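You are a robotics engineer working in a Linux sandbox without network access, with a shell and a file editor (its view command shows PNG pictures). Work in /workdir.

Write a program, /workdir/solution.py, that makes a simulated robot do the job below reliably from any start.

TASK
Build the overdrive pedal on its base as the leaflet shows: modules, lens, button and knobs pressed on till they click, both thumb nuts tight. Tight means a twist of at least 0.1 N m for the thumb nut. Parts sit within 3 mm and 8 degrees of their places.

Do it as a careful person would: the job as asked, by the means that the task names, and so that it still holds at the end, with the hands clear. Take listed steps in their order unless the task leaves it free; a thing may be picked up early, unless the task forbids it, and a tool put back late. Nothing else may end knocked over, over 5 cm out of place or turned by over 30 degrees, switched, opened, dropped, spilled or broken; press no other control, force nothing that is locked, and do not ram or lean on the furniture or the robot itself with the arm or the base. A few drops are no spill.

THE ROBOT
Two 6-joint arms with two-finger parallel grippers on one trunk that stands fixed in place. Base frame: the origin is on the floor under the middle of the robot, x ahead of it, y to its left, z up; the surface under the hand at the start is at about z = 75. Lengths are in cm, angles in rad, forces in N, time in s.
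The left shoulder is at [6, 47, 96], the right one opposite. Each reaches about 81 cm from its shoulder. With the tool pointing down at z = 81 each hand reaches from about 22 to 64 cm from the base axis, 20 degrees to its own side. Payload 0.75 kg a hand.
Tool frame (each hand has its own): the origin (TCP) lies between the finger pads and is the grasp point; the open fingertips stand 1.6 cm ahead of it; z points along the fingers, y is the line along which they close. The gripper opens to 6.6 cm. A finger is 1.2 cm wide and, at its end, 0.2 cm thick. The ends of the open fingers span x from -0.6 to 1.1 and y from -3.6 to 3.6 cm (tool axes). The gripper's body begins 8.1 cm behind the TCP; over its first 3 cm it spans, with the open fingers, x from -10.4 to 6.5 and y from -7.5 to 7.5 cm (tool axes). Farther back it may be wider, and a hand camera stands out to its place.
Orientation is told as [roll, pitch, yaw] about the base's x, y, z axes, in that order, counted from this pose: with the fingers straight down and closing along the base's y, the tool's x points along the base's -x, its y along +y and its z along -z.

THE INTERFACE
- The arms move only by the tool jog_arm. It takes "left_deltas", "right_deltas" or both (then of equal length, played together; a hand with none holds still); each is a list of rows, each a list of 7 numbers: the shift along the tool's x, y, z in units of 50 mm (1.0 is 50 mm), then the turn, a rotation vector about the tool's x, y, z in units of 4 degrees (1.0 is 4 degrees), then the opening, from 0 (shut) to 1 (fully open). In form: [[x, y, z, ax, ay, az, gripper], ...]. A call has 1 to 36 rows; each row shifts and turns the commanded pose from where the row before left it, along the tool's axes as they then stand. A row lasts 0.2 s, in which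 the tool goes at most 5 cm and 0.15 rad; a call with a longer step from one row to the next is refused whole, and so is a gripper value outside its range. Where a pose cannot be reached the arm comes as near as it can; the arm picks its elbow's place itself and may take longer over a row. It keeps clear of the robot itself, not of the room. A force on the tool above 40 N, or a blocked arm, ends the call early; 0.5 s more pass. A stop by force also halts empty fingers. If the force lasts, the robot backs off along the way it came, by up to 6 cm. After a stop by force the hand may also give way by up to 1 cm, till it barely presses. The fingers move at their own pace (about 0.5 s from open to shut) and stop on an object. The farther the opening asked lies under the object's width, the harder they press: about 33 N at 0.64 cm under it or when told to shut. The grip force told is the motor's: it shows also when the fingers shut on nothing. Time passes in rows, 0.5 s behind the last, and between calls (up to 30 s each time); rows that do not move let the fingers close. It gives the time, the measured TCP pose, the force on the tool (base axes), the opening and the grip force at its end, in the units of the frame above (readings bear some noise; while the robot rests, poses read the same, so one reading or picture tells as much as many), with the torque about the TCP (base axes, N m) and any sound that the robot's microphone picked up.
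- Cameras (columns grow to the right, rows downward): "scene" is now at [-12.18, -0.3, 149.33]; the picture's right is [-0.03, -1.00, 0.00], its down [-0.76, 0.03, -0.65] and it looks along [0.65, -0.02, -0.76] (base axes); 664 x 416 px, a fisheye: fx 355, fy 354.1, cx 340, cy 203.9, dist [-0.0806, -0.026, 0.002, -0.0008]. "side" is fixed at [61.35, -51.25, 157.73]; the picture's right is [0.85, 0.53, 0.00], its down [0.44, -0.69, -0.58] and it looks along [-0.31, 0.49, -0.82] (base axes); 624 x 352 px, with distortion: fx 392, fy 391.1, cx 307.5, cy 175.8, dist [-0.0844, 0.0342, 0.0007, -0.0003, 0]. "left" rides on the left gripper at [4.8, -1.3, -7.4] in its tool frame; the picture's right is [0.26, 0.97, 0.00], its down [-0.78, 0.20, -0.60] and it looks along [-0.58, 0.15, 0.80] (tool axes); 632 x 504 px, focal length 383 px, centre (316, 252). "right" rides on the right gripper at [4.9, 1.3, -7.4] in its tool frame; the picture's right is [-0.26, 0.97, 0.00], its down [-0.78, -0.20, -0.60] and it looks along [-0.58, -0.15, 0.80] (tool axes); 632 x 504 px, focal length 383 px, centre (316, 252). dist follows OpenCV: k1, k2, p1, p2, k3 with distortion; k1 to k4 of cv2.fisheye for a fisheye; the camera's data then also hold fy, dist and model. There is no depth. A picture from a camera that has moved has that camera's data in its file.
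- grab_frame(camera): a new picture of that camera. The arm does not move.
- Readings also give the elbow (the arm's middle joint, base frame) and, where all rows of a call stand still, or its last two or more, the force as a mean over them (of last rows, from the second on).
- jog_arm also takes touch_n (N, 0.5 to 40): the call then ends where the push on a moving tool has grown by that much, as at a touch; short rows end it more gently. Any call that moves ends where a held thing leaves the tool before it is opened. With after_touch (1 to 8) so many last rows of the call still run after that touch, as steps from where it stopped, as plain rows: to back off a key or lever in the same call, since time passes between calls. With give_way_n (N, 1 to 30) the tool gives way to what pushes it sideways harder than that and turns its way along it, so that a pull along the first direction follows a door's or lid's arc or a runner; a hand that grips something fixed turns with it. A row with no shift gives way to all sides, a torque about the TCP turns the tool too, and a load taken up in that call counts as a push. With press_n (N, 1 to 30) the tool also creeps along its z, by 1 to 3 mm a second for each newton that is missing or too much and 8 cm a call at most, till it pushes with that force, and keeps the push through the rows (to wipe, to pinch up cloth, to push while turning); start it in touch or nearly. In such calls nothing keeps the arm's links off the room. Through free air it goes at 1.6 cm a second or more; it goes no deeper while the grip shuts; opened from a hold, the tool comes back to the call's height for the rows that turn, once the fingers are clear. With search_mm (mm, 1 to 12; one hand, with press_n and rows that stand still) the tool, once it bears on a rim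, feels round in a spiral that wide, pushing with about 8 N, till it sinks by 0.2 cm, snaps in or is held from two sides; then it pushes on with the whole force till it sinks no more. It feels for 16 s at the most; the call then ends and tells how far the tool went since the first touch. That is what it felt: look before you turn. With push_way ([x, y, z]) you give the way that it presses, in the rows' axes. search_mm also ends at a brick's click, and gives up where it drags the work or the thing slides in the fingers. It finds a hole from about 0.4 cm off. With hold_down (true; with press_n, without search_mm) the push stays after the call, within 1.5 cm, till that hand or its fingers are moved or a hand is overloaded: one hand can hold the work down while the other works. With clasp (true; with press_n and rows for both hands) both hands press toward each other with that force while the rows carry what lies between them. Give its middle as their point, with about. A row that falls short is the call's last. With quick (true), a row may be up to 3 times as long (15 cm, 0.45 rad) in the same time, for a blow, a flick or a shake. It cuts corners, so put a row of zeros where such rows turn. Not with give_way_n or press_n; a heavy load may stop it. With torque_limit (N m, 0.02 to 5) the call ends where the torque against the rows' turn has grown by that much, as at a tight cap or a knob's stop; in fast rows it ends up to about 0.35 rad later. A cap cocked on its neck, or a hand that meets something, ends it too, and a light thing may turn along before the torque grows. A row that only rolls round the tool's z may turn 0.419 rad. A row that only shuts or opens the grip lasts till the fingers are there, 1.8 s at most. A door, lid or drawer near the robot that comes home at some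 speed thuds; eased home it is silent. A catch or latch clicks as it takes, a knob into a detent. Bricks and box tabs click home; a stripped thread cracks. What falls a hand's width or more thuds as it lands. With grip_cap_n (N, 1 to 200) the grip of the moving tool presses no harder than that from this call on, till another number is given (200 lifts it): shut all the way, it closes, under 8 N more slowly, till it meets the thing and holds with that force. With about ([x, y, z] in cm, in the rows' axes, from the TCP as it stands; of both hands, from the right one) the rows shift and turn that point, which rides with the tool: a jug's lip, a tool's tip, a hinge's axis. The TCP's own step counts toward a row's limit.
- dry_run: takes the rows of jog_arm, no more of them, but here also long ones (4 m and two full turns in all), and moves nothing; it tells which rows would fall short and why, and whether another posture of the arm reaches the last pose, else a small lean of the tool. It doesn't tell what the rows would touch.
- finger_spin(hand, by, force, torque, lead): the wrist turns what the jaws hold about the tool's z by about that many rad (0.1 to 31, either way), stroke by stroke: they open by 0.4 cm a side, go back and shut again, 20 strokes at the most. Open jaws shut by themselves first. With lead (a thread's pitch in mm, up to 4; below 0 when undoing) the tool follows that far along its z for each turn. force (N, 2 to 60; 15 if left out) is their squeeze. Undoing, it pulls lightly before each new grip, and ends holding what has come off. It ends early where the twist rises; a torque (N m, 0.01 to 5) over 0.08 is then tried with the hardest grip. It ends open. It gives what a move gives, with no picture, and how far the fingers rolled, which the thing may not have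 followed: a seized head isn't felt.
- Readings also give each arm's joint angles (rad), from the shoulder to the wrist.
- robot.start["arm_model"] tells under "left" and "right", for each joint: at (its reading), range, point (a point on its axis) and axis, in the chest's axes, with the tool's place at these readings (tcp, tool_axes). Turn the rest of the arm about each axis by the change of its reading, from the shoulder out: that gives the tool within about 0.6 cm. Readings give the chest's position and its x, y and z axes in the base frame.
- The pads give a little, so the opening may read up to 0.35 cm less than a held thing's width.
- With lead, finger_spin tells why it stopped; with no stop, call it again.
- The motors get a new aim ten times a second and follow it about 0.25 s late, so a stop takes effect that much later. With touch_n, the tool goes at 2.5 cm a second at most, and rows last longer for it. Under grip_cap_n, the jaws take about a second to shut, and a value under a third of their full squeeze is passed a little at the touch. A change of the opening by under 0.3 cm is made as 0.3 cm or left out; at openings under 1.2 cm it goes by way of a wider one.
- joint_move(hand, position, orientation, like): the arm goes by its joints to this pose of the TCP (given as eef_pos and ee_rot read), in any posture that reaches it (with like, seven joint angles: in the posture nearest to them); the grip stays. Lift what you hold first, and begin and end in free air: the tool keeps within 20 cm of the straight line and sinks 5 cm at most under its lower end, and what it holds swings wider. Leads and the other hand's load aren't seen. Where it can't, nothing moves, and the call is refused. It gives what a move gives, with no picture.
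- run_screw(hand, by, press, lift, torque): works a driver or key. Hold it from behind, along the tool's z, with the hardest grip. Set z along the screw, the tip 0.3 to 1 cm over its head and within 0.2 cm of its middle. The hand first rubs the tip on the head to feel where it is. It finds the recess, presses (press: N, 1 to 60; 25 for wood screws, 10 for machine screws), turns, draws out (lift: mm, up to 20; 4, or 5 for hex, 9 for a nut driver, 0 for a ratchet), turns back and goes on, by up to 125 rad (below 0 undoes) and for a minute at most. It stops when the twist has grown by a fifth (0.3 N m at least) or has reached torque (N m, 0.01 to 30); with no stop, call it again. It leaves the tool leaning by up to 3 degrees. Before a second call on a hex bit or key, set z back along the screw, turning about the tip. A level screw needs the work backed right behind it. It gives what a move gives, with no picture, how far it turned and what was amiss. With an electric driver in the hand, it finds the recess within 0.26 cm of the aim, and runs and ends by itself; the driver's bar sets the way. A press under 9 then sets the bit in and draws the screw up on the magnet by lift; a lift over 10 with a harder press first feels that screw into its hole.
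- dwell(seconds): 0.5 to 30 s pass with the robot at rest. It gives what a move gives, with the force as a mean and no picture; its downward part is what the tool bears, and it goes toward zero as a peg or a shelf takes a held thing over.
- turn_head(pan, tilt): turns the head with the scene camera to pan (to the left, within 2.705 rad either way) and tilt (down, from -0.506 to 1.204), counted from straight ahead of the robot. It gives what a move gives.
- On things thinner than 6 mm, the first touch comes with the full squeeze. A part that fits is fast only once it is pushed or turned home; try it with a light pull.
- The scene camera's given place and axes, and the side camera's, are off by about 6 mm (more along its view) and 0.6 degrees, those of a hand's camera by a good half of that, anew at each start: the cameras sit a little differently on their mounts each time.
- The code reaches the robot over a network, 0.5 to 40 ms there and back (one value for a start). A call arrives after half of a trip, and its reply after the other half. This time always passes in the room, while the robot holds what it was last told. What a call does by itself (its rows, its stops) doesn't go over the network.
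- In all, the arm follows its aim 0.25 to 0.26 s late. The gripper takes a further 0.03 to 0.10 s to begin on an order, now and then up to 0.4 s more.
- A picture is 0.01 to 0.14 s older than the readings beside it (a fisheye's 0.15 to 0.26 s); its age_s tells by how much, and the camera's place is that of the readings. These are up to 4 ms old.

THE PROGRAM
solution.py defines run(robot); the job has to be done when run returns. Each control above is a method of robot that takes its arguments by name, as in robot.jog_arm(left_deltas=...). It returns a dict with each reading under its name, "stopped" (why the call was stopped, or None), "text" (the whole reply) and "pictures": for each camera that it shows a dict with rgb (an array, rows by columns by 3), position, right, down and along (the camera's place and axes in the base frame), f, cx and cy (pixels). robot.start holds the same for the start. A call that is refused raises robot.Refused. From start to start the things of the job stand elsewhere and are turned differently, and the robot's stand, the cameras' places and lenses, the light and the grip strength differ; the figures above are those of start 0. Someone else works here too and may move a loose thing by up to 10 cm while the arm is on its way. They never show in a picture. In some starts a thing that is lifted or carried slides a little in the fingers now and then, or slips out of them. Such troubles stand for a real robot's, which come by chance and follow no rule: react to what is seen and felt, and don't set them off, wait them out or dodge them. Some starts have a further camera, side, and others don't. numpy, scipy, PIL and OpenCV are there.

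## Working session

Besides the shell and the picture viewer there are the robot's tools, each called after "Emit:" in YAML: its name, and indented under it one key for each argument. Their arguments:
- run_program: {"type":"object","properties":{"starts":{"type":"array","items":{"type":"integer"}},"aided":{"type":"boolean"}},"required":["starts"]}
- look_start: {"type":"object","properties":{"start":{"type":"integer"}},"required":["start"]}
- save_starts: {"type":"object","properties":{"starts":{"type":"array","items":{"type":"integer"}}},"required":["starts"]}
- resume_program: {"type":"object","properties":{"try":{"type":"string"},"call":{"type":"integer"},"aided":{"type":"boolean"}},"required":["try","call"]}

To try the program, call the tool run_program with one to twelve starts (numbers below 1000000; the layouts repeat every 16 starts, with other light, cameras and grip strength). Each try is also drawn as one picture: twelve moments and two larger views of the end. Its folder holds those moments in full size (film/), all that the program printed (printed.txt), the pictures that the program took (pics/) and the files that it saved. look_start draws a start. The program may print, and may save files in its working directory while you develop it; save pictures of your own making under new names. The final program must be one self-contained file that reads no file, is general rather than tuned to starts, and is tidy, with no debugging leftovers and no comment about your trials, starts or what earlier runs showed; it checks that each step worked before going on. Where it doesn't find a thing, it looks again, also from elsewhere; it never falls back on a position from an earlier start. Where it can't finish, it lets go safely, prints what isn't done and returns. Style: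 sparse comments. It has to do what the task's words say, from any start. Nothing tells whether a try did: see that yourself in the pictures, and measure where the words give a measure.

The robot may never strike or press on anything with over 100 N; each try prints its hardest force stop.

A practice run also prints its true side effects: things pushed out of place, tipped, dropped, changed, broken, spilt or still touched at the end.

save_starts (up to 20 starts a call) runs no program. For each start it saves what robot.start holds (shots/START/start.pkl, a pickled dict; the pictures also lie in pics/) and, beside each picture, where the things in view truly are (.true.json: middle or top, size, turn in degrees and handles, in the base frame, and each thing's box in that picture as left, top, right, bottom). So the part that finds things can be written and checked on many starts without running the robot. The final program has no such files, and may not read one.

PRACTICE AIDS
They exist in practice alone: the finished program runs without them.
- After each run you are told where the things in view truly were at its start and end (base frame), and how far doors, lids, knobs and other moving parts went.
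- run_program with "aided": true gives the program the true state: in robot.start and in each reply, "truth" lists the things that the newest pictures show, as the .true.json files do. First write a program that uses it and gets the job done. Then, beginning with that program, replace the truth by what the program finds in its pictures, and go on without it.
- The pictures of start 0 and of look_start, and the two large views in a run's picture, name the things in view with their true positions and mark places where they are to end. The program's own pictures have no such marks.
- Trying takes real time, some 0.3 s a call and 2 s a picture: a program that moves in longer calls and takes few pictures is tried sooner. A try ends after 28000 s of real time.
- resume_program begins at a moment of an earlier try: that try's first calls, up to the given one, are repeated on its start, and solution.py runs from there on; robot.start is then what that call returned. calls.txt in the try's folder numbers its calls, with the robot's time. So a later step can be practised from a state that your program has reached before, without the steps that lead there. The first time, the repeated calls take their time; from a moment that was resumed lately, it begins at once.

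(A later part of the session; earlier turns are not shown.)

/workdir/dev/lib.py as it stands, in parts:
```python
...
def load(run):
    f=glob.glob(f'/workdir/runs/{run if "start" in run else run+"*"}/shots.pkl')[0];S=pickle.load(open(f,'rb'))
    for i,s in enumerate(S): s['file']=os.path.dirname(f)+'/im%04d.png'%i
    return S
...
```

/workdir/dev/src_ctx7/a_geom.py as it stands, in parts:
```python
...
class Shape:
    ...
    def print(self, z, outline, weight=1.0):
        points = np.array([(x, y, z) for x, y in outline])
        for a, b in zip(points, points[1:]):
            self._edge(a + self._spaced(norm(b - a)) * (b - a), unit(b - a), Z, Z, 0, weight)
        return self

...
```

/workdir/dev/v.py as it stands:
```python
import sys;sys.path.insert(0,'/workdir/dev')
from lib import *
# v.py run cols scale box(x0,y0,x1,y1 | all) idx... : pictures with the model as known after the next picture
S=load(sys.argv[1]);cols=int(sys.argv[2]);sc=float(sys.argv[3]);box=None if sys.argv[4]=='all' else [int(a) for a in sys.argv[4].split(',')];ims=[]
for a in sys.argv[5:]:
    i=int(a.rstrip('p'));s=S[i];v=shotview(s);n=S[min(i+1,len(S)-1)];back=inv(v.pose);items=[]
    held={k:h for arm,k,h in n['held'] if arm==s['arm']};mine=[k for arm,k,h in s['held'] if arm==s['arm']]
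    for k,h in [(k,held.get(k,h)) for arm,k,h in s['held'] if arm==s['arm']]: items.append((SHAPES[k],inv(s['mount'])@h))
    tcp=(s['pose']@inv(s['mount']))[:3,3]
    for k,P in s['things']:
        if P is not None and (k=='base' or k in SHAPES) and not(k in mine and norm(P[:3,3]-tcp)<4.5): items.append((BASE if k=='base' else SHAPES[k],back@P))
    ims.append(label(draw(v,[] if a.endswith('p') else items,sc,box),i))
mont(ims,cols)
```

```bash
cd /workdir
cp solution.py dev/sol_037.py; dev/S 037 | cut -c1-700; W=200 dev/L 037_start20 | sed -n '/CHECKPOINT 9 /,$p' | cut -d' ' -f2- | cut -c1-190 | head -50
```

```text
== 037_start20
0: p0; 1: lf p1; 2: lf p1 reg1; 3: rs lf p1 v0.76/2.06; 4: lf p1 ease3; 5: rs ls lf p1; 6: rs ls lf ls ls lf p2 |the yellow module did not click ; 7: rs rf p1; 8: lf p1; 9: lf p1 reg1; 
  END [2758  lf  |the cover did not go in  |no free way for the left arm  |no free way for the left arm  |no free way for the left arm  |no free way for the left arm  |no free way for the left arm  |no free way for the left arm  |no free way for the left arm  |no free way for the left arm  |no free way for the left arm  |no free way for the left arm  |no free way for the left arm  |no free way for the left arm  |no free way for the left arm  |no free way for the left arm 
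== 037_start22
0: p0; 1: lf p1 ease5; 2: lf p1 ease5; 3: rs lf p1; 4: lf p1 ease4; 5: rs ls lf p1; 6: rs lf ls ls lf p2 |the yellow module did not click ; 7: rs ls lf ls ls lf p2 |the blue module did not click ; 8: ls lf p1; 9: lf p2 ease3; 10: lf p2; 11: rs lf p1 str10; 12: rf p1 str23; 13: rf p3; 14: rs lf p2; 15: rs lf p2; 16: rs lf lf p2 reg1 |the knob was not caught ; 17: rf p3; 
  END [3503  
== 037_start23
0: p0; 1: lf p1; 2: lf p1; 3: rs lf p1; 4: lf p1; 5: rs lf p1; 6: ls lf p1; 7: ls lf ls ls lf p2 |the blue module did not click ; 8: lf p1 ease3; 9: lf lf p2 ease3 |the short spacer went missing ; 10: lf p1; 11: lf p3 ease8 str10; 12: rf p1 str10; 13: rf p2; 14: lf p1; 15: lf p3 reg1; 16: lf p2; 17: rs lf p2 reg1; 
  END [2660  
== 037_start25
0: p0; 1: lf p1 ease8; 2: lf lf p1 |the long spacer went missing ; 3: rs lf p1; 4: lf p1; 5: rs ls lf p1; 6: rs lf p1; 
  END [1063  rs  |no grip reaches the blue module  |no grip reaches the blue module  |no grip reaches the blue module  |no grip reaches the blue module  |no grip reaches the blue module  |no grip reaches the blue module  |no grip reaches the blue module  |no grip reaches the blue module  |no grip reaches the blue module  |no grip reaches the blue module  |no grip reaches the blue module  |no grip reaches the blue module 
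== 037_start26
0: p0; 1: lf p1; 2: rf p2 ease10; 3: rf p1; 4: rf p2 ease4; 5: rs lf rs rs lf p2 |the red module did not click ; 6: rs lf p1; 7: rs rf rs rs rf p2 |the blue module did not click ; 8: lf p1; 
  END [6964  ls rf rf rf rf rf rf rf rf rf rf rf rf  |the short spacer did not go in  |the short spacer did not go in  |the right arm was stopped on its way |the short spacer did not go in  |the short spacer did not go in  |the short spacer did not go in  |the short spacer did not go in  |the short spacer did not go in  |the short spacer did not go in  |the short spacer did not go in  |the short spacer did not go in  |the short spacer did not go in 
== 037_start27
0: p0; 1: lf p1; 2: lf p5; 3: rf p1; 4: rf p1 ease7; 5: rs lf p1; 6: rs lf p1; 7: rf p1; 8: lf p1; 9: rf p1; 10: lf p1; 11: rf p2 str10; 12: rf p2 str10; 13: rf p2; 14: rf p1; 15: rf p2; 16: rf p2; 17: rf p2; 
  END [2327  
== 037_start29
0: p0; 1: lf p1; 2: lf p1; 3: rs lf p1; 4: lf p2 ease4; 5: rs lf ls rs lf p2 |the red module did not click ; 6: rs lf ls rs lf p2 |the yellow module did not click ; 7: rs rs lf ls rs lf p2 |the blue module did not click ; 8: lf p1; 9: lf p1; 10: lf p1; 11: lf p2 str10; 12: rf p1 str18; 13: rf p1; 14: rf p2; 15: lf p2; 16: rf p3; 17: rf rf p2 |the knob went missing ; 
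  END [3806  
== 037_start30
0: p0; 1: lf p1; 2: ls ls rf p1; 3: rf p1; 4: rf p2; 5: rs lf p1; 6: rs lf ls ls lf p2 |the yellow module did not click ; 7: rs rs rf ls ls rf p2 |the blue module did not click ; 8: lf p1; 9: lf p1; 10: lf p1 reg2; 11: rf p1 str10; 12: rf p1 str10; 13: rf p2; 14: rf p2; 15: rf p3; 16: rf p2; 17: rf p2; 
  END [2977  
== 037_start31
0: p0; 1: lf p1 ease6; 2: lf p2; 3: rs lf p1; 4: lf p1 ease3; 5: rs ls lf p1; 6: rs lf p1; 7: rs lf p1; 8: lf p1 v0.86/2.01; 9: lf p1 ease2; 10: lf lf p1 |the cover went missing ; 11: lf p7 str10; 12: rf p3 str10; 13: rf p1; 14: rs lf p1; 15: lf p3; 16: lf p1; 17: rs rs lf p2 |the knob was not caught ; 
  END [2660  
== 037_start37
0: p0; 1: lf p1; 2: lf p1; 3: rf rf p1 |the battery went missing ; 4: lf p2; 5: rs lf ls ls lf p2 |the red module did not click ; 6: rs lf p1; 7: rs rf p1; 8: lf p2; 9: ls ls rf p1 ease5 |the left arm was stopped on its way ; 10: lf p1 v0.93/2.25; 11: rf p1 str10; 12: rf p3 str10; 13: rf p3; 14: rf p3; 15: rf p6; 16: rf p2; 17: rf p12; 
  END [2945  
c606 p211] CHECKPOINT 9 call 606
c606 p211] move cover left final 0.72 (59.3,33.7) yaw 13 pitch 15 st 50.4 -> (47.8,4.4) yaw -90 pitch 15 st 56.2 w 5.8 open 6.6 hold [1.03 0. 3.48] ('T', [58.9, 34.1, 78.2], 14.0, 0)
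c609 p212] sight cover 1.03 [-1.16 0.92 0.19 0.31 -0.11 -0.17] 0.15
c611 p213] sight cover 1.05 [-0.05 0.08 0.15 0.02 -0.01 0.02] 0.15
c618 p213] at grip [-0.96 0.78 -0.24 0.25 0.23 0.04]
c619 p213] gripped 5.74 5.8 32.9 [-0.45 0.13 -0.19 0.11 0.09 -0.13]
c621 p214] gauge cover 0.9 274.15 [-0.55 0.04 -0.15 0.08 -0.08 -0.24] width 5.74
c623 p214] watcher at [ 49.23 -10.22 89.41] 95.0 35.0 3.26
c625 p216] locate [0.18 0.16] [275. 232.] 0.18 [ 6. 364.] moved [-0.41 0.73 0.11] hold [ 0.86 0.09 0.18 0.11 -0.42 0.78]
c625 p216] REGAUGE cover 0.19 [ 6.65 -0. -2.45 -0. 7.9 0. ] ('T', [50.5, 7.6, 85.5], -81.0, 22)
c625 p216] locate [0.19 0.16] [275. 231.] 0.18 [ 10. 369.] moved [0.14 0.28 0.05] hold [ 0.31 0.19 -0.07 0.13 -0.27 0.38]
c625 p216] near [27.68 30.33 68.05 0.89 -1.07 3.33] ('T', [50.5, 7.6, 85.5], -81.0, 22)
c628 p218] locate [0.17 0.17] [275. 230.] 0.18 [ 31. 376.] moved [-0.16 0.2 0.24] hold [ 0.02 0.08 -0.16 0.05 -0.14 -0.07]
c628 p218] REGAUGE cover 0.19 [ 6.74 0. -1.68 -0. 9.88 0. ] ('T', [50.5, 7.6, 85.0], -81.0, 23)
c628 p218] locate [0.17 0.17] [275. 228.] 0.19 [ 33. 374.] moved [-0.28 0.15 0.12] hold [ 0.19 -0.05 -0.19 0.42 -0.16 -0.22]
c628 p218] near [28.33 30.72 63.65 0.9 -0.58 3.72] ('T', [50.5, 7.6, 85.0], -81.0, 23)
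c631 p220] locate [0.33 0.13] [277. 224.] 0.22 [122. 343.] moved [ 0.24 -0.67 -0.22] hold [-0.55 -0.04 0.42 -0.05 -0.89 -0.24]
c631 p220] REGAUGE cover 0.27 [-0. 0. -0. -0. 0. 0.] ('T', [50.9, 7.7, 81.9], -80.0, 7)
c631 p220] locate [0.35 0.13] [277. 223.] 0.23 [123. 338.] moved [-0.26 -0.63 0.14] hold [-0.71 -0.21 -0.02 0.19 0.12 -0.19]
c635 p222] locate [0.2 0.18] [278. 206.] 0.21 [151. 335.] moved [ 0.22 -0.12 -0.17] hold [-0.1 -0.1 0.3 -0.06 -0.23 0.04]
c635 p222] REGAUGE cover 0.24 [-2.41 -0. 0.57 0. -5.93 -0. ] ('T', [51.1, 7.7, 80.7], -81.0, 1)
c635 p222] locate [0.21 0.18] [277. 207.] 0.21 [152. 337.] moved [ 0.01 -0.08 -0.01] hold [-0.12 -0.17 0.08 0.12 0.02 0.12]
c635 p222] PECK [0. 0.] [0. 0. 0.] [34.26 30.19 3.43 0.03 -1.38 4.33] ('T', [51.1, 7.7, 80.7], -81.0, 1) [2.5 8.7 6.1]
c639 p224] locate [0.19 0.19] [278. 210.] 0.2 [156. 342.] moved [-0.09 -0.41 -0.01] hold [-0.44 -0.06 0.03 -0.03 -0.49 -0.01]
c639 p224] REGAUGE cover 0.23 [-3.83 -0. 0.02 0. -7.9 -0. ] ('T', [51.3, 7.7, 80.6], -82.0, 1)
c639 p224] locate [0.21 0.18] [279. 213.] 0.21 [154. 344.] moved [-0.31 -0.48 -0.17] hold [-0.41 -0.38 0.34 0.15 -0.07 -0.35]
c639 p224] PECK [0. 0.] [-3.6 -3.6 -3.9] [36.51 29.33 3.73 -0.2 -1.56 2.18] ('T', [51.3, 7.7, 80.6], -82.0, 1) [8.9 7.2 4.1]
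c643 p226] locate [0.2 0.17] [279. 241.] 0.2 [157. 350.] moved [-0.03 -0.03 0.2 ] hold [ 0.03 0.18 -0.05 0.13 -0.31 -0.06]
c643 p226] REGAUGE cover 0.22 [-3.87 -0. -0.03 0. -7.9 0. ] ('T', [51.4, 7.7, 80.8], -83.0, 1)
c643 p226] locate [0.2 0.17] [280. 236.] 0.21 [158. 346.] moved [-0.4 -0.44 -0.13] hold [-0.28 -0.38 0.38 0.41 -0.25 -0.44]
c643 p226] PECK [0. 0.] [-5.85 -5.85 -5.12] [37.84 29.03 4.84 0.04 -1.23 0.94] ('T', [51.4, 7.7, 80.8], -83.0, 1) [5.4 9.5 4. ]
c647 p228] locate [0.2 0.16] [280. 246.] 0.2 [162. 348.] moved [0.09 0.06 0.02] hold [-0.13 -0.1 -0.16 -0.06 -0.18 0.03]
c647 p228] REGAUGE cover 0.21 [-3.9 0. -0.69 0. -7.9 0. ] ('T', [51.5, 7.6, 80.8], -84.0, 2)
c647 p228] locate [0.2 0.16] [280. 246.] 0.21 [162. 348.] moved [-0.09 0.01 -0.27] hold [-0.11 -0.13 0.1 0.1 -0.04 -0.01]
c647 p228] PECK [0. 0.] [-7.49 -7.49 -5.51] [38.42 28.72 5.53 0.56 -1.58 0.47] ('T', [51.5, 7.6, 80.8], -84.0, 2) [ 6.5 10.9 4.5]
c651 p230] locate [0.18 0.14] [280. 249.] 0.19 [163. 358.] moved [-0.15 0.34 0.27] hold [ 0.29 -0.15 -0.27 -0.1 -0.07 0.04]
c651 p230] REGAUGE cover 0.21 [-5.07 -0. -0.66 -0. -7.9 -0. ] ('T', [51.7, 7.3, 80.9], -84.0, 2)
c651 p230] locate [0.19 0.14] [280. 250.] 0.19 [163. 355.] moved [-0.16 0.16 0.16] hold [ 0.14 -0.15 -0.15 -0.01 0.03 -0.15]
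c651 p230] PECK [0.8 0. ] [-9.09 -9.09 -5.7 ] [39.59 26.21 6.22 0.66 -1.64 0.57] ('T', [51.7, 7.3, 80.9], -84.0, 2) [6.3 8.7 4.7]
c655 p232] locate [0.2 0.11] [279. 253.] 0.18 [162. 352.] moved [0.01 0.38 0.02] hold [ 0.33 -0.05 -0.04 -0.02 0.65 -0. ]
c655 p232] REGAUGE cover 0.2 [-5.05 0. -1.2 0. -7.9 -0. ] ('T', [51.5, 7.1, 81.0], -83.0, 3)
c655 p232] locate [0.21 0.12] [279. 252.] 0.19 [160. 350.] moved [-0.3 -0.34 -0.15] hold [-0.31 -0.33 0.16 0.26 0.23 -0.4 ]
c655 p232] PECK [0. 0.8] [-10.69 -10.69 -5.93] [37.88 23.35 7.09 1.14 -1.79 1.16] ('T', [51.5, 7.1, 81.0], -83.0, 3) [7.8 8.2 4. ]
c659 p234] locate [0.18 0.12] [277. 254.] 0.17 [162. 319.] moved [ 0.22 0.75 -0.29] hold [ 0.63 0.05 0.12 0.09 0.72 -0.09]
c659 p234] REGAUGE cover 0.2 [-6.89 0. -0.56 0. -7.9 0. ] ('T', [51.3, 6.9, 81.0], -83.0, 3)
c659 p234] locate [0.23 0.12] [278. 255.] 0.19 [162. 332.] moved [-0.54 -0.09 0.04] hold [-0.2 -0.48 -0.13 0.44 0.21 -0.64]
c659 p234] PECK [-0.8 0. ] [-12.29 -12.29 -6.39] [36.44 22.15 7.79 1.14 -1.6 1.3 ] ('T', [51.3, 6.9, 81.0], -83.0, 3) [9.2 7.8 4.3]
c663 p236] locate [0.15 0.11] [278. 249.] 0.15 [130. 301.] moved [-0.23 -0.19 -0.21] hold [-0.3 0.02 -0.01 -0.01 -0.21 -0.06]
c663 p236] REGAUGE cover 0.19 [-6.05 0. -1.93 -0. -5.93 0. ] ('T', [51.2, 6.6, 81.2], -83.0, 4)
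c663 p236] locate [0.19 0.1 ] [278. 247.] 0.16 [130. 311.] moved [-0.42 -0.27 -0.2 ] hold [-0.36 -0.12 0.1 0.09 -0.47 -0.47]
```

```bash
cd /workdir && sed -n '619,628p' runs/037_start20/calls.txt | cut -c1-260; python dev/v.py 037_start20 3 0.6 all 211 212 213 214 215 217; ls runs/037_start20/film
```

```text
619 983.7 s jog_arm
620 985.6 s jog_arm
621 985.6 s grab_frame
622 990.6 s jog_arm
623 995.0 s jog_arm
624 995.0 s grab_frame
625 995.0 s grab_frame
626 1000.6 s jog_arm
627 1000.6 s grab_frame
628 1000.6 s grab_frame
00_0s.png
01_37s.png
02_79s.png
03_122s.png
04_208s.png
05_297s.png
06_410s.png
07_567s.png
08_786s.png
09_923s.png
10_1089s.png
11_1252s.png
```

View /tmp/a.png

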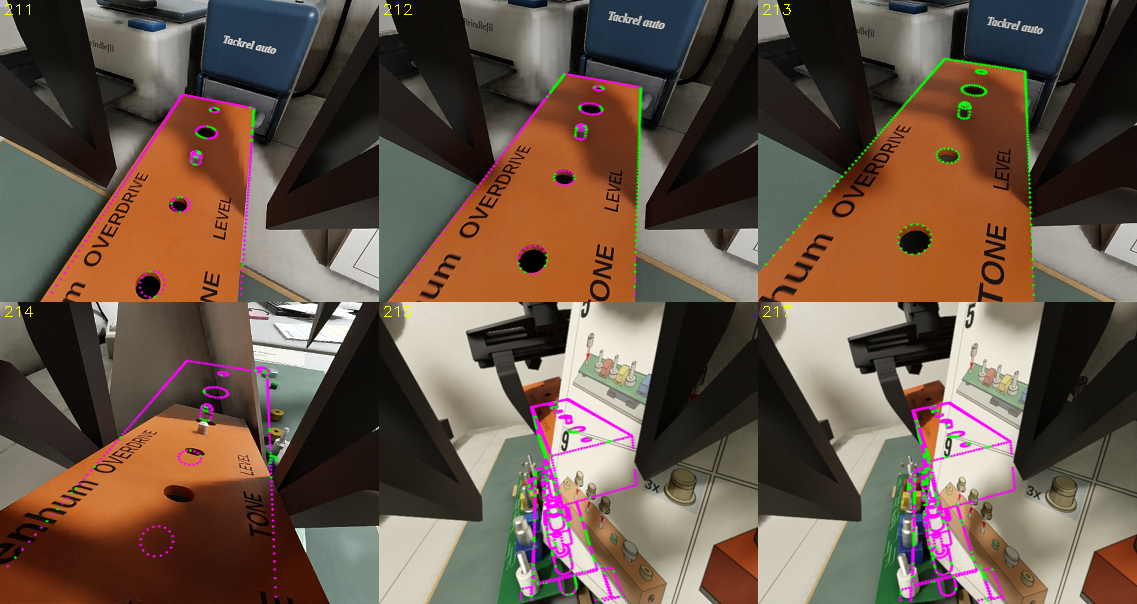

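```bash
cd /workdir && W=220 dev/L 037_start26 | sed -n '/CHECKPOINT 8 /,$p' | grep -v "locate" | cut -d' ' -f2- | cut -c1-190 | head -48; W=220 dev/L 037_start25 | sed -n '/CHECKPOINT 6 /,$p' | cut -d' ' -f2- | cut -c1-220 | head -10
```

```text
c614 p214] CHECKPOINT 8 call 614
c614 p214] move short spacer left stage 3.0 (46.3,26.2) yaw -25 pitch -0 st 45.4 -> (35.6,-0.3) yaw -60 pitch 0 st 55.8 w 1.2 open 2.4 hold [0.36 0. 1.05] ('T', [45.5, 27.0, 76.7], -134.0, 0
c617 p215] sight short spacer 1.04 [-0.27 0.27 0.28 0.05 0.15 0. ] 0.15
c619 p216] sight short spacer 0.92 [ 0.16 0.37 0.26 -0.01 0.03 0. ] 0.15
c622 p216] at grip [-0.07 -0.15 -0.33 0.02 -0.06 -0.04]
c623 p216] gripped 1.1 1.2 32.7 [-0.67 0.21 -0.48 0.12 0.14 -0.16]
c625 p217] gauge short spacer 0.79 45.4 [-0.45 -0.04 -0.41 -0.08 0.48 0. ] width 1.1
c627 p218] gauge short spacer 0.69 43.67 [ 0.01 0.03 -0.01 0. -0.13 0. ] width 1.1
c629 p218] set down [-0.28 0.69 -0.04 0.18 0.37 0.01]
c631 p218] move short spacer right final 0.01 (35.6,0.2) yaw 60 pitch 0 st 55.8 -> (42.9,-9.7) yaw 74 pitch 0 st 52.6 w 1.2 open 2.4 hold [0.36 0. 1.05] ('T', [35.2, 0.5, 76.7], -169.0, 0)
c634 p219] sight short spacer 1.16 [-0.01 -0.28 0.2 -0.05 0.02 0. ] 0.05
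c636 p220] sight short spacer 1.13 [-0.12 -0.03 0.14 0.05 0.01 -0. ] 0.05
c643 p220] at grip [-1.84 -2.96 -4.14 -0.5 0.29 0.04]
c644 p220] gripped 1.12 1.2 33.1 [-2.6 -3.39 -4.19 -0.74 0.33 0.11]
c646 p221] gauge short spacer 0.82 48.06 [-0.73 0.03 0.06 0.02 -0.24 -0. ] width 1.12
c648 p221] watcher at [30.66 -1.49 91.16] -35.0 35.0 0.49
c650 p223] near [ 1.39 -1.3 42.51 -0.09 0.14 -0.39] ('T', [42.8, -9.6, 83.4], -155.0, 0)
c656 p227] PECK [0. 0.] [0. 0. 0.] [ 0.97 0.59 0.67 0.06 -0.4 0.07] ('T', [42.8, -9.4, 82.4], -154.0, 1) [ 0.1 -0.4 7.7]
c659 p229] PECK [0. 0.] [-0.87 -0.53 0. ] [-1.84 0.35 0.79 0. 0.22 0. ] ('T', [42.5, -9.5, 82.4], -155.0, 0) [-2. -0.3 6.6]
c662 p231] PECK [0. 0.] [ 0.16 -0.73 0. ] [ 0.43 -0.36 -0.05 0.18 -0.04 -0. ] ('T', [42.8, -9.5, 82.2], -154.0, 1) [-0.2 0.6 1.5]
c665 p233] PECK [0. 0.] [-0.02 -0.58 0. ] [ 0.93 0.29 0.85 -0.02 -0.18 0.18] ('T', [42.8, -9.4, 82.4], -154.0, 1) [-1.3 -0.4 5.3]
c668 p235] PECK [0.8 0. ] [-0.39 -0.7 0. ] [0.29 1.02 0.98 0.12 0.23 0.11] ('T', [42.7, -9.3, 82.4], -154.0, 1) [-2.3 -1.4 7.5]
c671 p237] PECK [0. 0.8] [-0.18 -1.11 0. ] [ 1.48 1.05 0.89 0.03 -0.16 0.19] ('T', [42.9, -9.4, 82.4], -154.0, 1) [-1.8 -1.3 7.6]
c674 p239] PECK [-0.8 0. ] [-0.78 -1.21 0. ] [-1.28 1.79 0.97 0.37 -0.22 0.13] ('T', [42.6, -9.3, 82.4], -154.0, 1) [-1.6 -0.8 8. ]
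c677 p241] PECK [-0. -0.8] [-0.58 -1.92 0. ] [ 0.57 0.04 -0.99 -0.09 -0.09 0.05] ('T', [42.8, -9.5, 82.2], -154.0, 1) [0.7 1.5 1.1]
c680 p243] PECK [1.32 0.72] [-0.81 -2.26 0. ] [ 1.35 2.28 0.63 0.48 -0.14 0.05] ('T', [42.9, -9.3, 82.4], -154.0, 1) [ 0.2 -0.1 7.1]
c683 p245] PECK [0.04 1.5 ] [-0.83 -2.88 0. ] [ 1.04 1.54 0.66 -0.13 -0.05 0.24] ('T', [42.8, -9.3, 82.4], -154.0, 1) [-0.9 -0.1 7.2]
c686 p247] PECK [-1.28 0.78] [-1.23 -2.9 0. ] [-1.41 2.94 0.6 0.12 -0.1 0.03] ('T', [42.6, -9.2, 82.4], -154.0, 1) [-0.3 0.7 5.7]
c689 p249] PECK [-1.32 -0.72] [-1.18 -3.76 0. ] [-0.95 1.07 0.52 0.32 -0.21 -0.04] ('T', [42.6, -9.4, 82.4], -154.0, 1) [-0.1 1.3 8.3]
c692 p251] PECK [-0.04 -1.5 ] [-1.32 -4.48 0. ] [ 0.14 -0.75 -0.72 0.36 -0.21 0.19] ('T', [42.8, -9.6, 82.3], -154.0, 1) [-0.1 0.3 2.2]
c695 p253] PECK [ 1.28 -0.78] [-1.39 -4.78 0. ] [ 1.92 -0.65 0.43 -0.03 -0.28 0.04] ('T', [42.9, -9.6, 82.4], -154.0, 1) [-1.7 -0.9 4.7]
c695 p253] TROUBLE the short spacer did not go in 
c699 p254] gauge short spacer 0.82 47.32 [ 0.06 0.02 -0.03 -0.02 -0.25 0. ] width 1.12
c702 p254] set down [-3.02 -4.93 -4.74 -0.37 0.3 -0.18]
c704 p254] move short spacer right final 0.08 (35.9,0.7) yaw 60 pitch -0 st 56.4 -> (42.7,-9.7) yaw 104 pitch 0 st 52.5 w 1.2 open 2.4 hold [0.36 0. 1.05] ('T', [35.7, 1.0, 76.7], -168.0, 0)
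c706 p255] sight short spacer 1.15 [ 0.78 0.03 0.1 -0. 0.02 0. ] 0.05
c708 p256] sight short spacer 1.14 [-0.04 0.06 0.07 0.02 -0.07 -0. ] 0.05
c715 p256] at grip [-3.8 -6.01 -6.74 -1.21 0.64 0.05]
c716 p256] gripped 1.03 1.2 33.4 [ -7.42 -10.97 -14.62 -1.87 1.14 0.06]
c718 p257] gauge short spacer 0.15 64.93 [-0.58 -0.14 -0.24 -0.04 -0.54 0. ] width 1.03
c718 p257] REGAUGE short spacer 1.05 [-7.29 0.03 -5.39 -0. 5.75 -0. ] ('T', [36.5, 2.1, 79.7], -169.0, 2)
c718 p257] gauge short spacer 0.82 62.47 [ 0.81 0.06 -2.17 -0.06 -6.47 0.01] width 1.03
c720 p257] watcher at [30.66 -1.49 91.16] -35.0 35.0 0.63
c722 p259] near [ 1.69 3.39 45.67 0.98 -0.09 -0.57] ('T', [42.9, -9.0, 83.6], -126.0, 1)
c728 p263] PECK [0. 0.] [0. 0. 0.] [ 1.97 3.98 2.51 0.32 -0.51 0.05] ('T', [42.9, -9.0, 82.4], -126.0, 1) [-2.5 -1.4 8.9]
c731 p265] PECK [0. 0.] [-1.77 -3.58 0. ] [ 0.4 1.26 2.64 0.48 -0.71 0.02] ('T', [42.8, -9.2, 82.4], -126.0, 1) [-0.6 0.2 10.5]
c734 p267] PECK [0. 0.] [-2. -4.29 0. ] [ 0.4 1.26 2.7 0.52 -0.59 -0. ] ('T', [42.8, -9.3, 82.4], -126.0, 1) [-1. -0.8 10.3]
c737 p269] PECK [0. 0.] [-2.16 -4.8 0. ] [-0.42 0.95 2.83 0.36 -0.38 -0.01] ('T', [42.7, -9.3, 82.4], -127.0, 1) [-2.6 -1.4 9.3]
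c399 p147] CHECKPOINT 6 call 399
c401 p147] move knob right stage 3.34 (48.6,-0.9) yaw 45 pitch 15 st 57.6 -> (36.1,4.6) yaw 60 pitch 15 st 54.6 w 1.68 open 2.9 hold [0.39 0. 1.07] ('T', [47.7, -1.0, 76.8], -90.0, 0)
c404 p148] sight knob 0.93 [ 0.1 0.07 -0.24 -0.09 0.3 -0. ] 0.05
c406 p149] sight knob 0.97 [ 0.21 -0.05 -0.11 -0.13 0.18 -0. ] 0.15
c413 p149] at grip [ 0.43 1.15 2.07 0.2 -0.29 0.08]
c414 p149] gripped 1.59 1.68 33.1 [ 0.85 -0.4 -0.97 0.01 -0.19 0.01]
c416 p150] gauge knob 0.55 79.19 [-1.77 -0.24 0.66 0.18 -1.92 -0.04] width 1.59
c418 p151] gauge knob 0.72 71.64 [-0.05 -0. -0.73 -0.01 1.32 0. ] width 1.59
c421 p151] set down [-0.8 -1.33 -2.41 -0.47 0.33 -0. ]
c423 p151] TROUBLE no grip reaches the blue module 
```

```bash
cd /workdir && cat > /tmp/t6.py <<'EOF'
import sys,pickle,numpy as np
np.set_printoptions(precision=1,suppress=True,linewidth=200)
M=pickle.load(open(f'/workdir/runs/{sys.argv[1]}/moves.pkl','rb'))
M=[m for m in M if m[0]==sys.argv[2]];print(len(M))
for i in range(int(sys.argv[3]),min(int(sys.argv[4]),len(M)),int(sys.argv[5])):
    n,start,goal,q,aim,side,ns,f,t=M[i];print(i,'aim-q',((aim-q)*1e3).round().astype(int),'short',((goal-q)*1e3).round().astype(int),'q',q,f)
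EOF
python /tmp/t6.py 037_start26 right 0 330 8; grep -n "  < " runs/037_start26/log.txt | grep -v snap | head | cut -c1-330
```

```text
367
0 aim-q [ -4 -10   0  -3   5  -4] short [ 0  9 -2 -5  7 -1] q [ 0.3 -0.3  2.2  0.   1.2 -0. ] [2.  0.2 0.6]
8 aim-q [ -5 -34  -5   3  -8  -3] short [ 0 -9  7  1 -7  3] q [ 0.8  0.6  1.1  0.   1.3 -1.5] [-0.3 -0.5  0. ]
16 aim-q [  7  -4 -10   8   2   4] short [ 0  0 -4  4  3 -2] q [1.  0.7 1.  0.1 1.7 0.4] [-1.3 -3.5  0.2]
24 aim-q [ -4 -29  12  -4  -6  -5] short [-2 -6  8 -2 -4 -2] q [ 0.6  0.3  1.5 -0.2  1.3 -1. ] [ 2.1  1.9 -0.3]
32 aim-q [ -4 -33  -4   8  -5  -1] short [ 1 -5  5 -2  0  4] q [ 1.   1.   0.8 -0.   1.3 -0.6] [ 0.5  1.2 -0.6]
40 aim-q [8 0 3 1 0 5] short [ 1 10 -5 -2  5  1] q [ 0.8  0.6  1.6 -0.1  1.   2.1] [-0.2  0.   0. ]
48 aim-q [  4 -11   9   9  -6  -7] short [ 0 -9  3  3 -2  1] q [ 0.9  1.   0.8  0.1  1.3 -0.8] [-0.9 -0.7  0.8]
56 aim-q [ -4 -41   6   6 -15  -4] short [ 0 -3  7 -2 -6  4] q [ 0.8  1.   0.8  0.   0.9 -0.1] [ 1.7  2.3 -0.4]
64 aim-q [ 8 -2 -5  3 -2 -3] short [ 0  4  0 -3  6  3] q [0.2 0.6 1.9 0.9 0.8 0.9] [-0.8 -1.1  0.5]
72 aim-q [ -1  -3   6   6 -12  10] short [ 3  1 -2  4 -7  8] q [ 1.3  1.   1.2 -1.1  1.   1.9] [-1.8 -1.8  5. ]
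80 aim-q [  5  -9  17  24 -16 -20] short [  0  -3   6  15  -6 -15] q [0.8 0.9 1.2 0.7 0.7 1.9] [0.5 0.1 2. ]
88 aim-q [-4  4  8  4  9 -5] short [-1  6  1 -4 11 -2] q [ 0.4  0.6  2.2  1.6  0.8 -2.8] [ 0.9 -0.2  0.5]
96 aim-q [  8 -33   1   1  -5   8] short [ 0  1  1 -1 -5  2] q [ 1.   0.9  1.3 -0.4  1.5 -0.5] [ 1.2 -0.2 -2.1]
104 aim-q [  7 -37   6   4   0  -1] short [-1 -4 -5 -4  1  0] q [ 1.4  1.   1.2 -1.2  1.1  2. ] [ 0.5  3.  -1.7]
112 aim-q [13 -3 -1  3 -6 13] short [0 3 0 2 0 7] q [ 1.3  1.   1.2 -0.8  1.3 -1. ] [-1.5 -3.7  4.5]
120 aim-q [ -7   0   0  21  -1 -35] short [ -4   4   4  17   4 -33] q [ 0.1  0.6  1.9  1.4  0.7 -2.3] [-1.   0.6  0.8]
128 aim-q [  4 -11   2   1 -10  10] short [ 1 -9  4 -4 -7 14] q [ 1.3  0.9  1.2 -0.8  1.3 -1.1] [-0.7 -2.9  0.8]
136 aim-q [ 11 -34   4   4 -11   1] short [-1  0  4  2 -9 -3] q [1.  0.8 1.3 0.  1.1 1.4] [ 0.5  0.4 -1.2]
144 aim-q [ -2  -8  14  18  -4 -14] short [ 0  5 -6 10 13 -9] q [0.7 0.6 1.5 0.8 0.7 1.6] [0.4 0.6 1.3]
152 aim-q [ -6   2  -3   8   8 -22] short [-4 10 -4 -7 10 -8] q [ 0.4  0.5  2.2  1.6  0.8 -2.7] [-1.4 -1.2  1.1]
160 aim-q [  0 -32  12   2  -3   4] short [ 3  3 -5 -1  2  5] q [ 1.   0.9  1.3 -0.4  1.5 -0.5] [ 2.   3.  -1.8]
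168 aim-q [12 -9  1  1 -5  7] short [ 1  0 -1  2  2  0] q [ 1.3  0.8  1.7 -1.4  0.9  2.3] [-0.4 -0.8  1.1]
176 aim-q [ 11 -10   3   7  -5  -7] short [ 1  0  0  0 -3 -1] q [1.  0.8 1.2 0.  1.1 0.9] [-0.6 -1.6  1.7]
184 aim-q [ -8 -17   4  -1   4   5] short [ -4  25 -15  -3  16   2] q [ 0.3 -0.3  2.2  0.   1.2 -0.1] [ 2.4  1.1 -0.1]
192 aim-q [ 10 -47  21  12  -6   3] short [ 1 -3  1  2  1  1] q [ 1.   1.   1.  -0.   1.2 -0.1] [ 3.   3.2 -1.8]
200 aim-q [ -6 -30  53  11 -27  -2] short [ -2 -11  31   1 -13   0] q [ 1.   1.   0.9 -0.   1.2 -0.1] [-0.2  0.5  1.2]
208 aim-q [  6 -53  66   9 -37   1] short [ -4  -3  31  -3 -10  -2] q [ 1.   1.   0.9  0.   1.3 -0.1] [ 0.5  1.  -0.3]
216 aim-q [ -4 -49  99  14 -55  -2] short [  2 -26  63   2 -28   6] q [ 1.   1.   0.9 -0.   1.2 -0.1] [ 0.  -0.3  1.5]
224 aim-q [ 10 -71  83   7 -47   5] short [  1 -19  47   0 -14   1] q [ 1.   0.9  1.   0.   1.1 -0.1] [ 1.7  1.6 -1.3]
232 aim-q [ -7 -29  15  13 -10 -13] short [ 1 16 -8  4 -2 -4] q [ 1.   0.9  1.   0.   1.1 -0.1] [ 2.1  4.2 -0.8]
240 aim-q [ -1   5  -3   5  -6 -11] short [ 0 -2  3 -3 -6  4] q [ 1.   0.9  1.   0.   1.  -0.1] [-2.6 -3.   0.2]
248 aim-q [ 12 -23  12   2 -12  -4] short [ 3  3  0 -3 -4  2] q [ 1.   0.9  1.1  0.   1.  -0.1] [ 2.3  3.1 -0.9]
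256 aim-q [ 11   8  -3  -7 -16   1] short [ 1 -1  2 -8 -6  3] q [ 0.8  0.7  1.3 -0.1  1.1  0.8] [-1.7 -2.5  1.5]
264 aim-q [ 24  -4  53   4 -40   7] short [  4  -4  31   0 -17   4] q [ 1.   1.1  0.7 -0.   1.3 -0.9] [1.1 1.  1. ]
272 aim-q [ 11   1  38   1 -32 -19] short [  3   6   2  -5   0 -14] q [0.6 0.7 1.2 0.4 1.3 1.2] [-0.6  0.   0.7]
280 aim-q [ 13  20   6  -5 -10  -1] short [  0  -9  17  -1 -22   0] q [ 1.   0.9  1.2 -0.   1.1 -0.1] [-0.1  0.2  0.7]
288 aim-q [20 -3 -2  3  2  7] short [5 2 1 2 1 6] q [ 1.   0.8  1.2 -0.   1.1 -0.1] [ 2.7  3.7 -1.2]
296 aim-q [ 13  -7 -15   1   1   5] short [ 0 -2  5  6 -3 -1] q [0.9 1.  0.9 0.2 1.5 0.6] [ 0.8  0.3 -1.1]
304 aim-q [ 15  -5   0  -1  -7 -17] short [ -3  -3   9   5 -10  -7] q [ 1.   0.8  1.2 -0.   1.2 -0.1] [ 2.4  1.7 -1.5]
312 aim-q [ 15  12  26   5 -16 -13] short [ -1 -18  37   6 -16   2] q [ 1.   0.8  1.2 -0.   1.2 -0.1] [0.7 0.4 0.5]
320 aim-q [  5 -20  25   2 -17 -11] short [-1 -8 20  3 -6 -1] q [ 1.   0.9  1.2 -0.   1.1 -0.1] [ 0.9  2.3 -1. ]
328 aim-q [ 16  26  17  -1 -16   7] short [ 1  9  4  0 -5 14] q [ 1.   0.8  1.2 -0.   1.1 -0.1] [0.5 0.  1.6]
479:[1980 c791 p293]   < jog_arm {} None right hand out of reach, approached as far as the arm can: row 13 (row 13: joint 2 at its end (1 is at the shoulder); short by 0.8 cm and 0.0 rad)
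737:[3123 c1141 p420]   < jog_arm {} None right hand out of reach, approached as far as the arm can: row 9 (row 9: joint 2 at its end (1 is at the shoulder); short by 0.4 cm and 0.0 rad)
```

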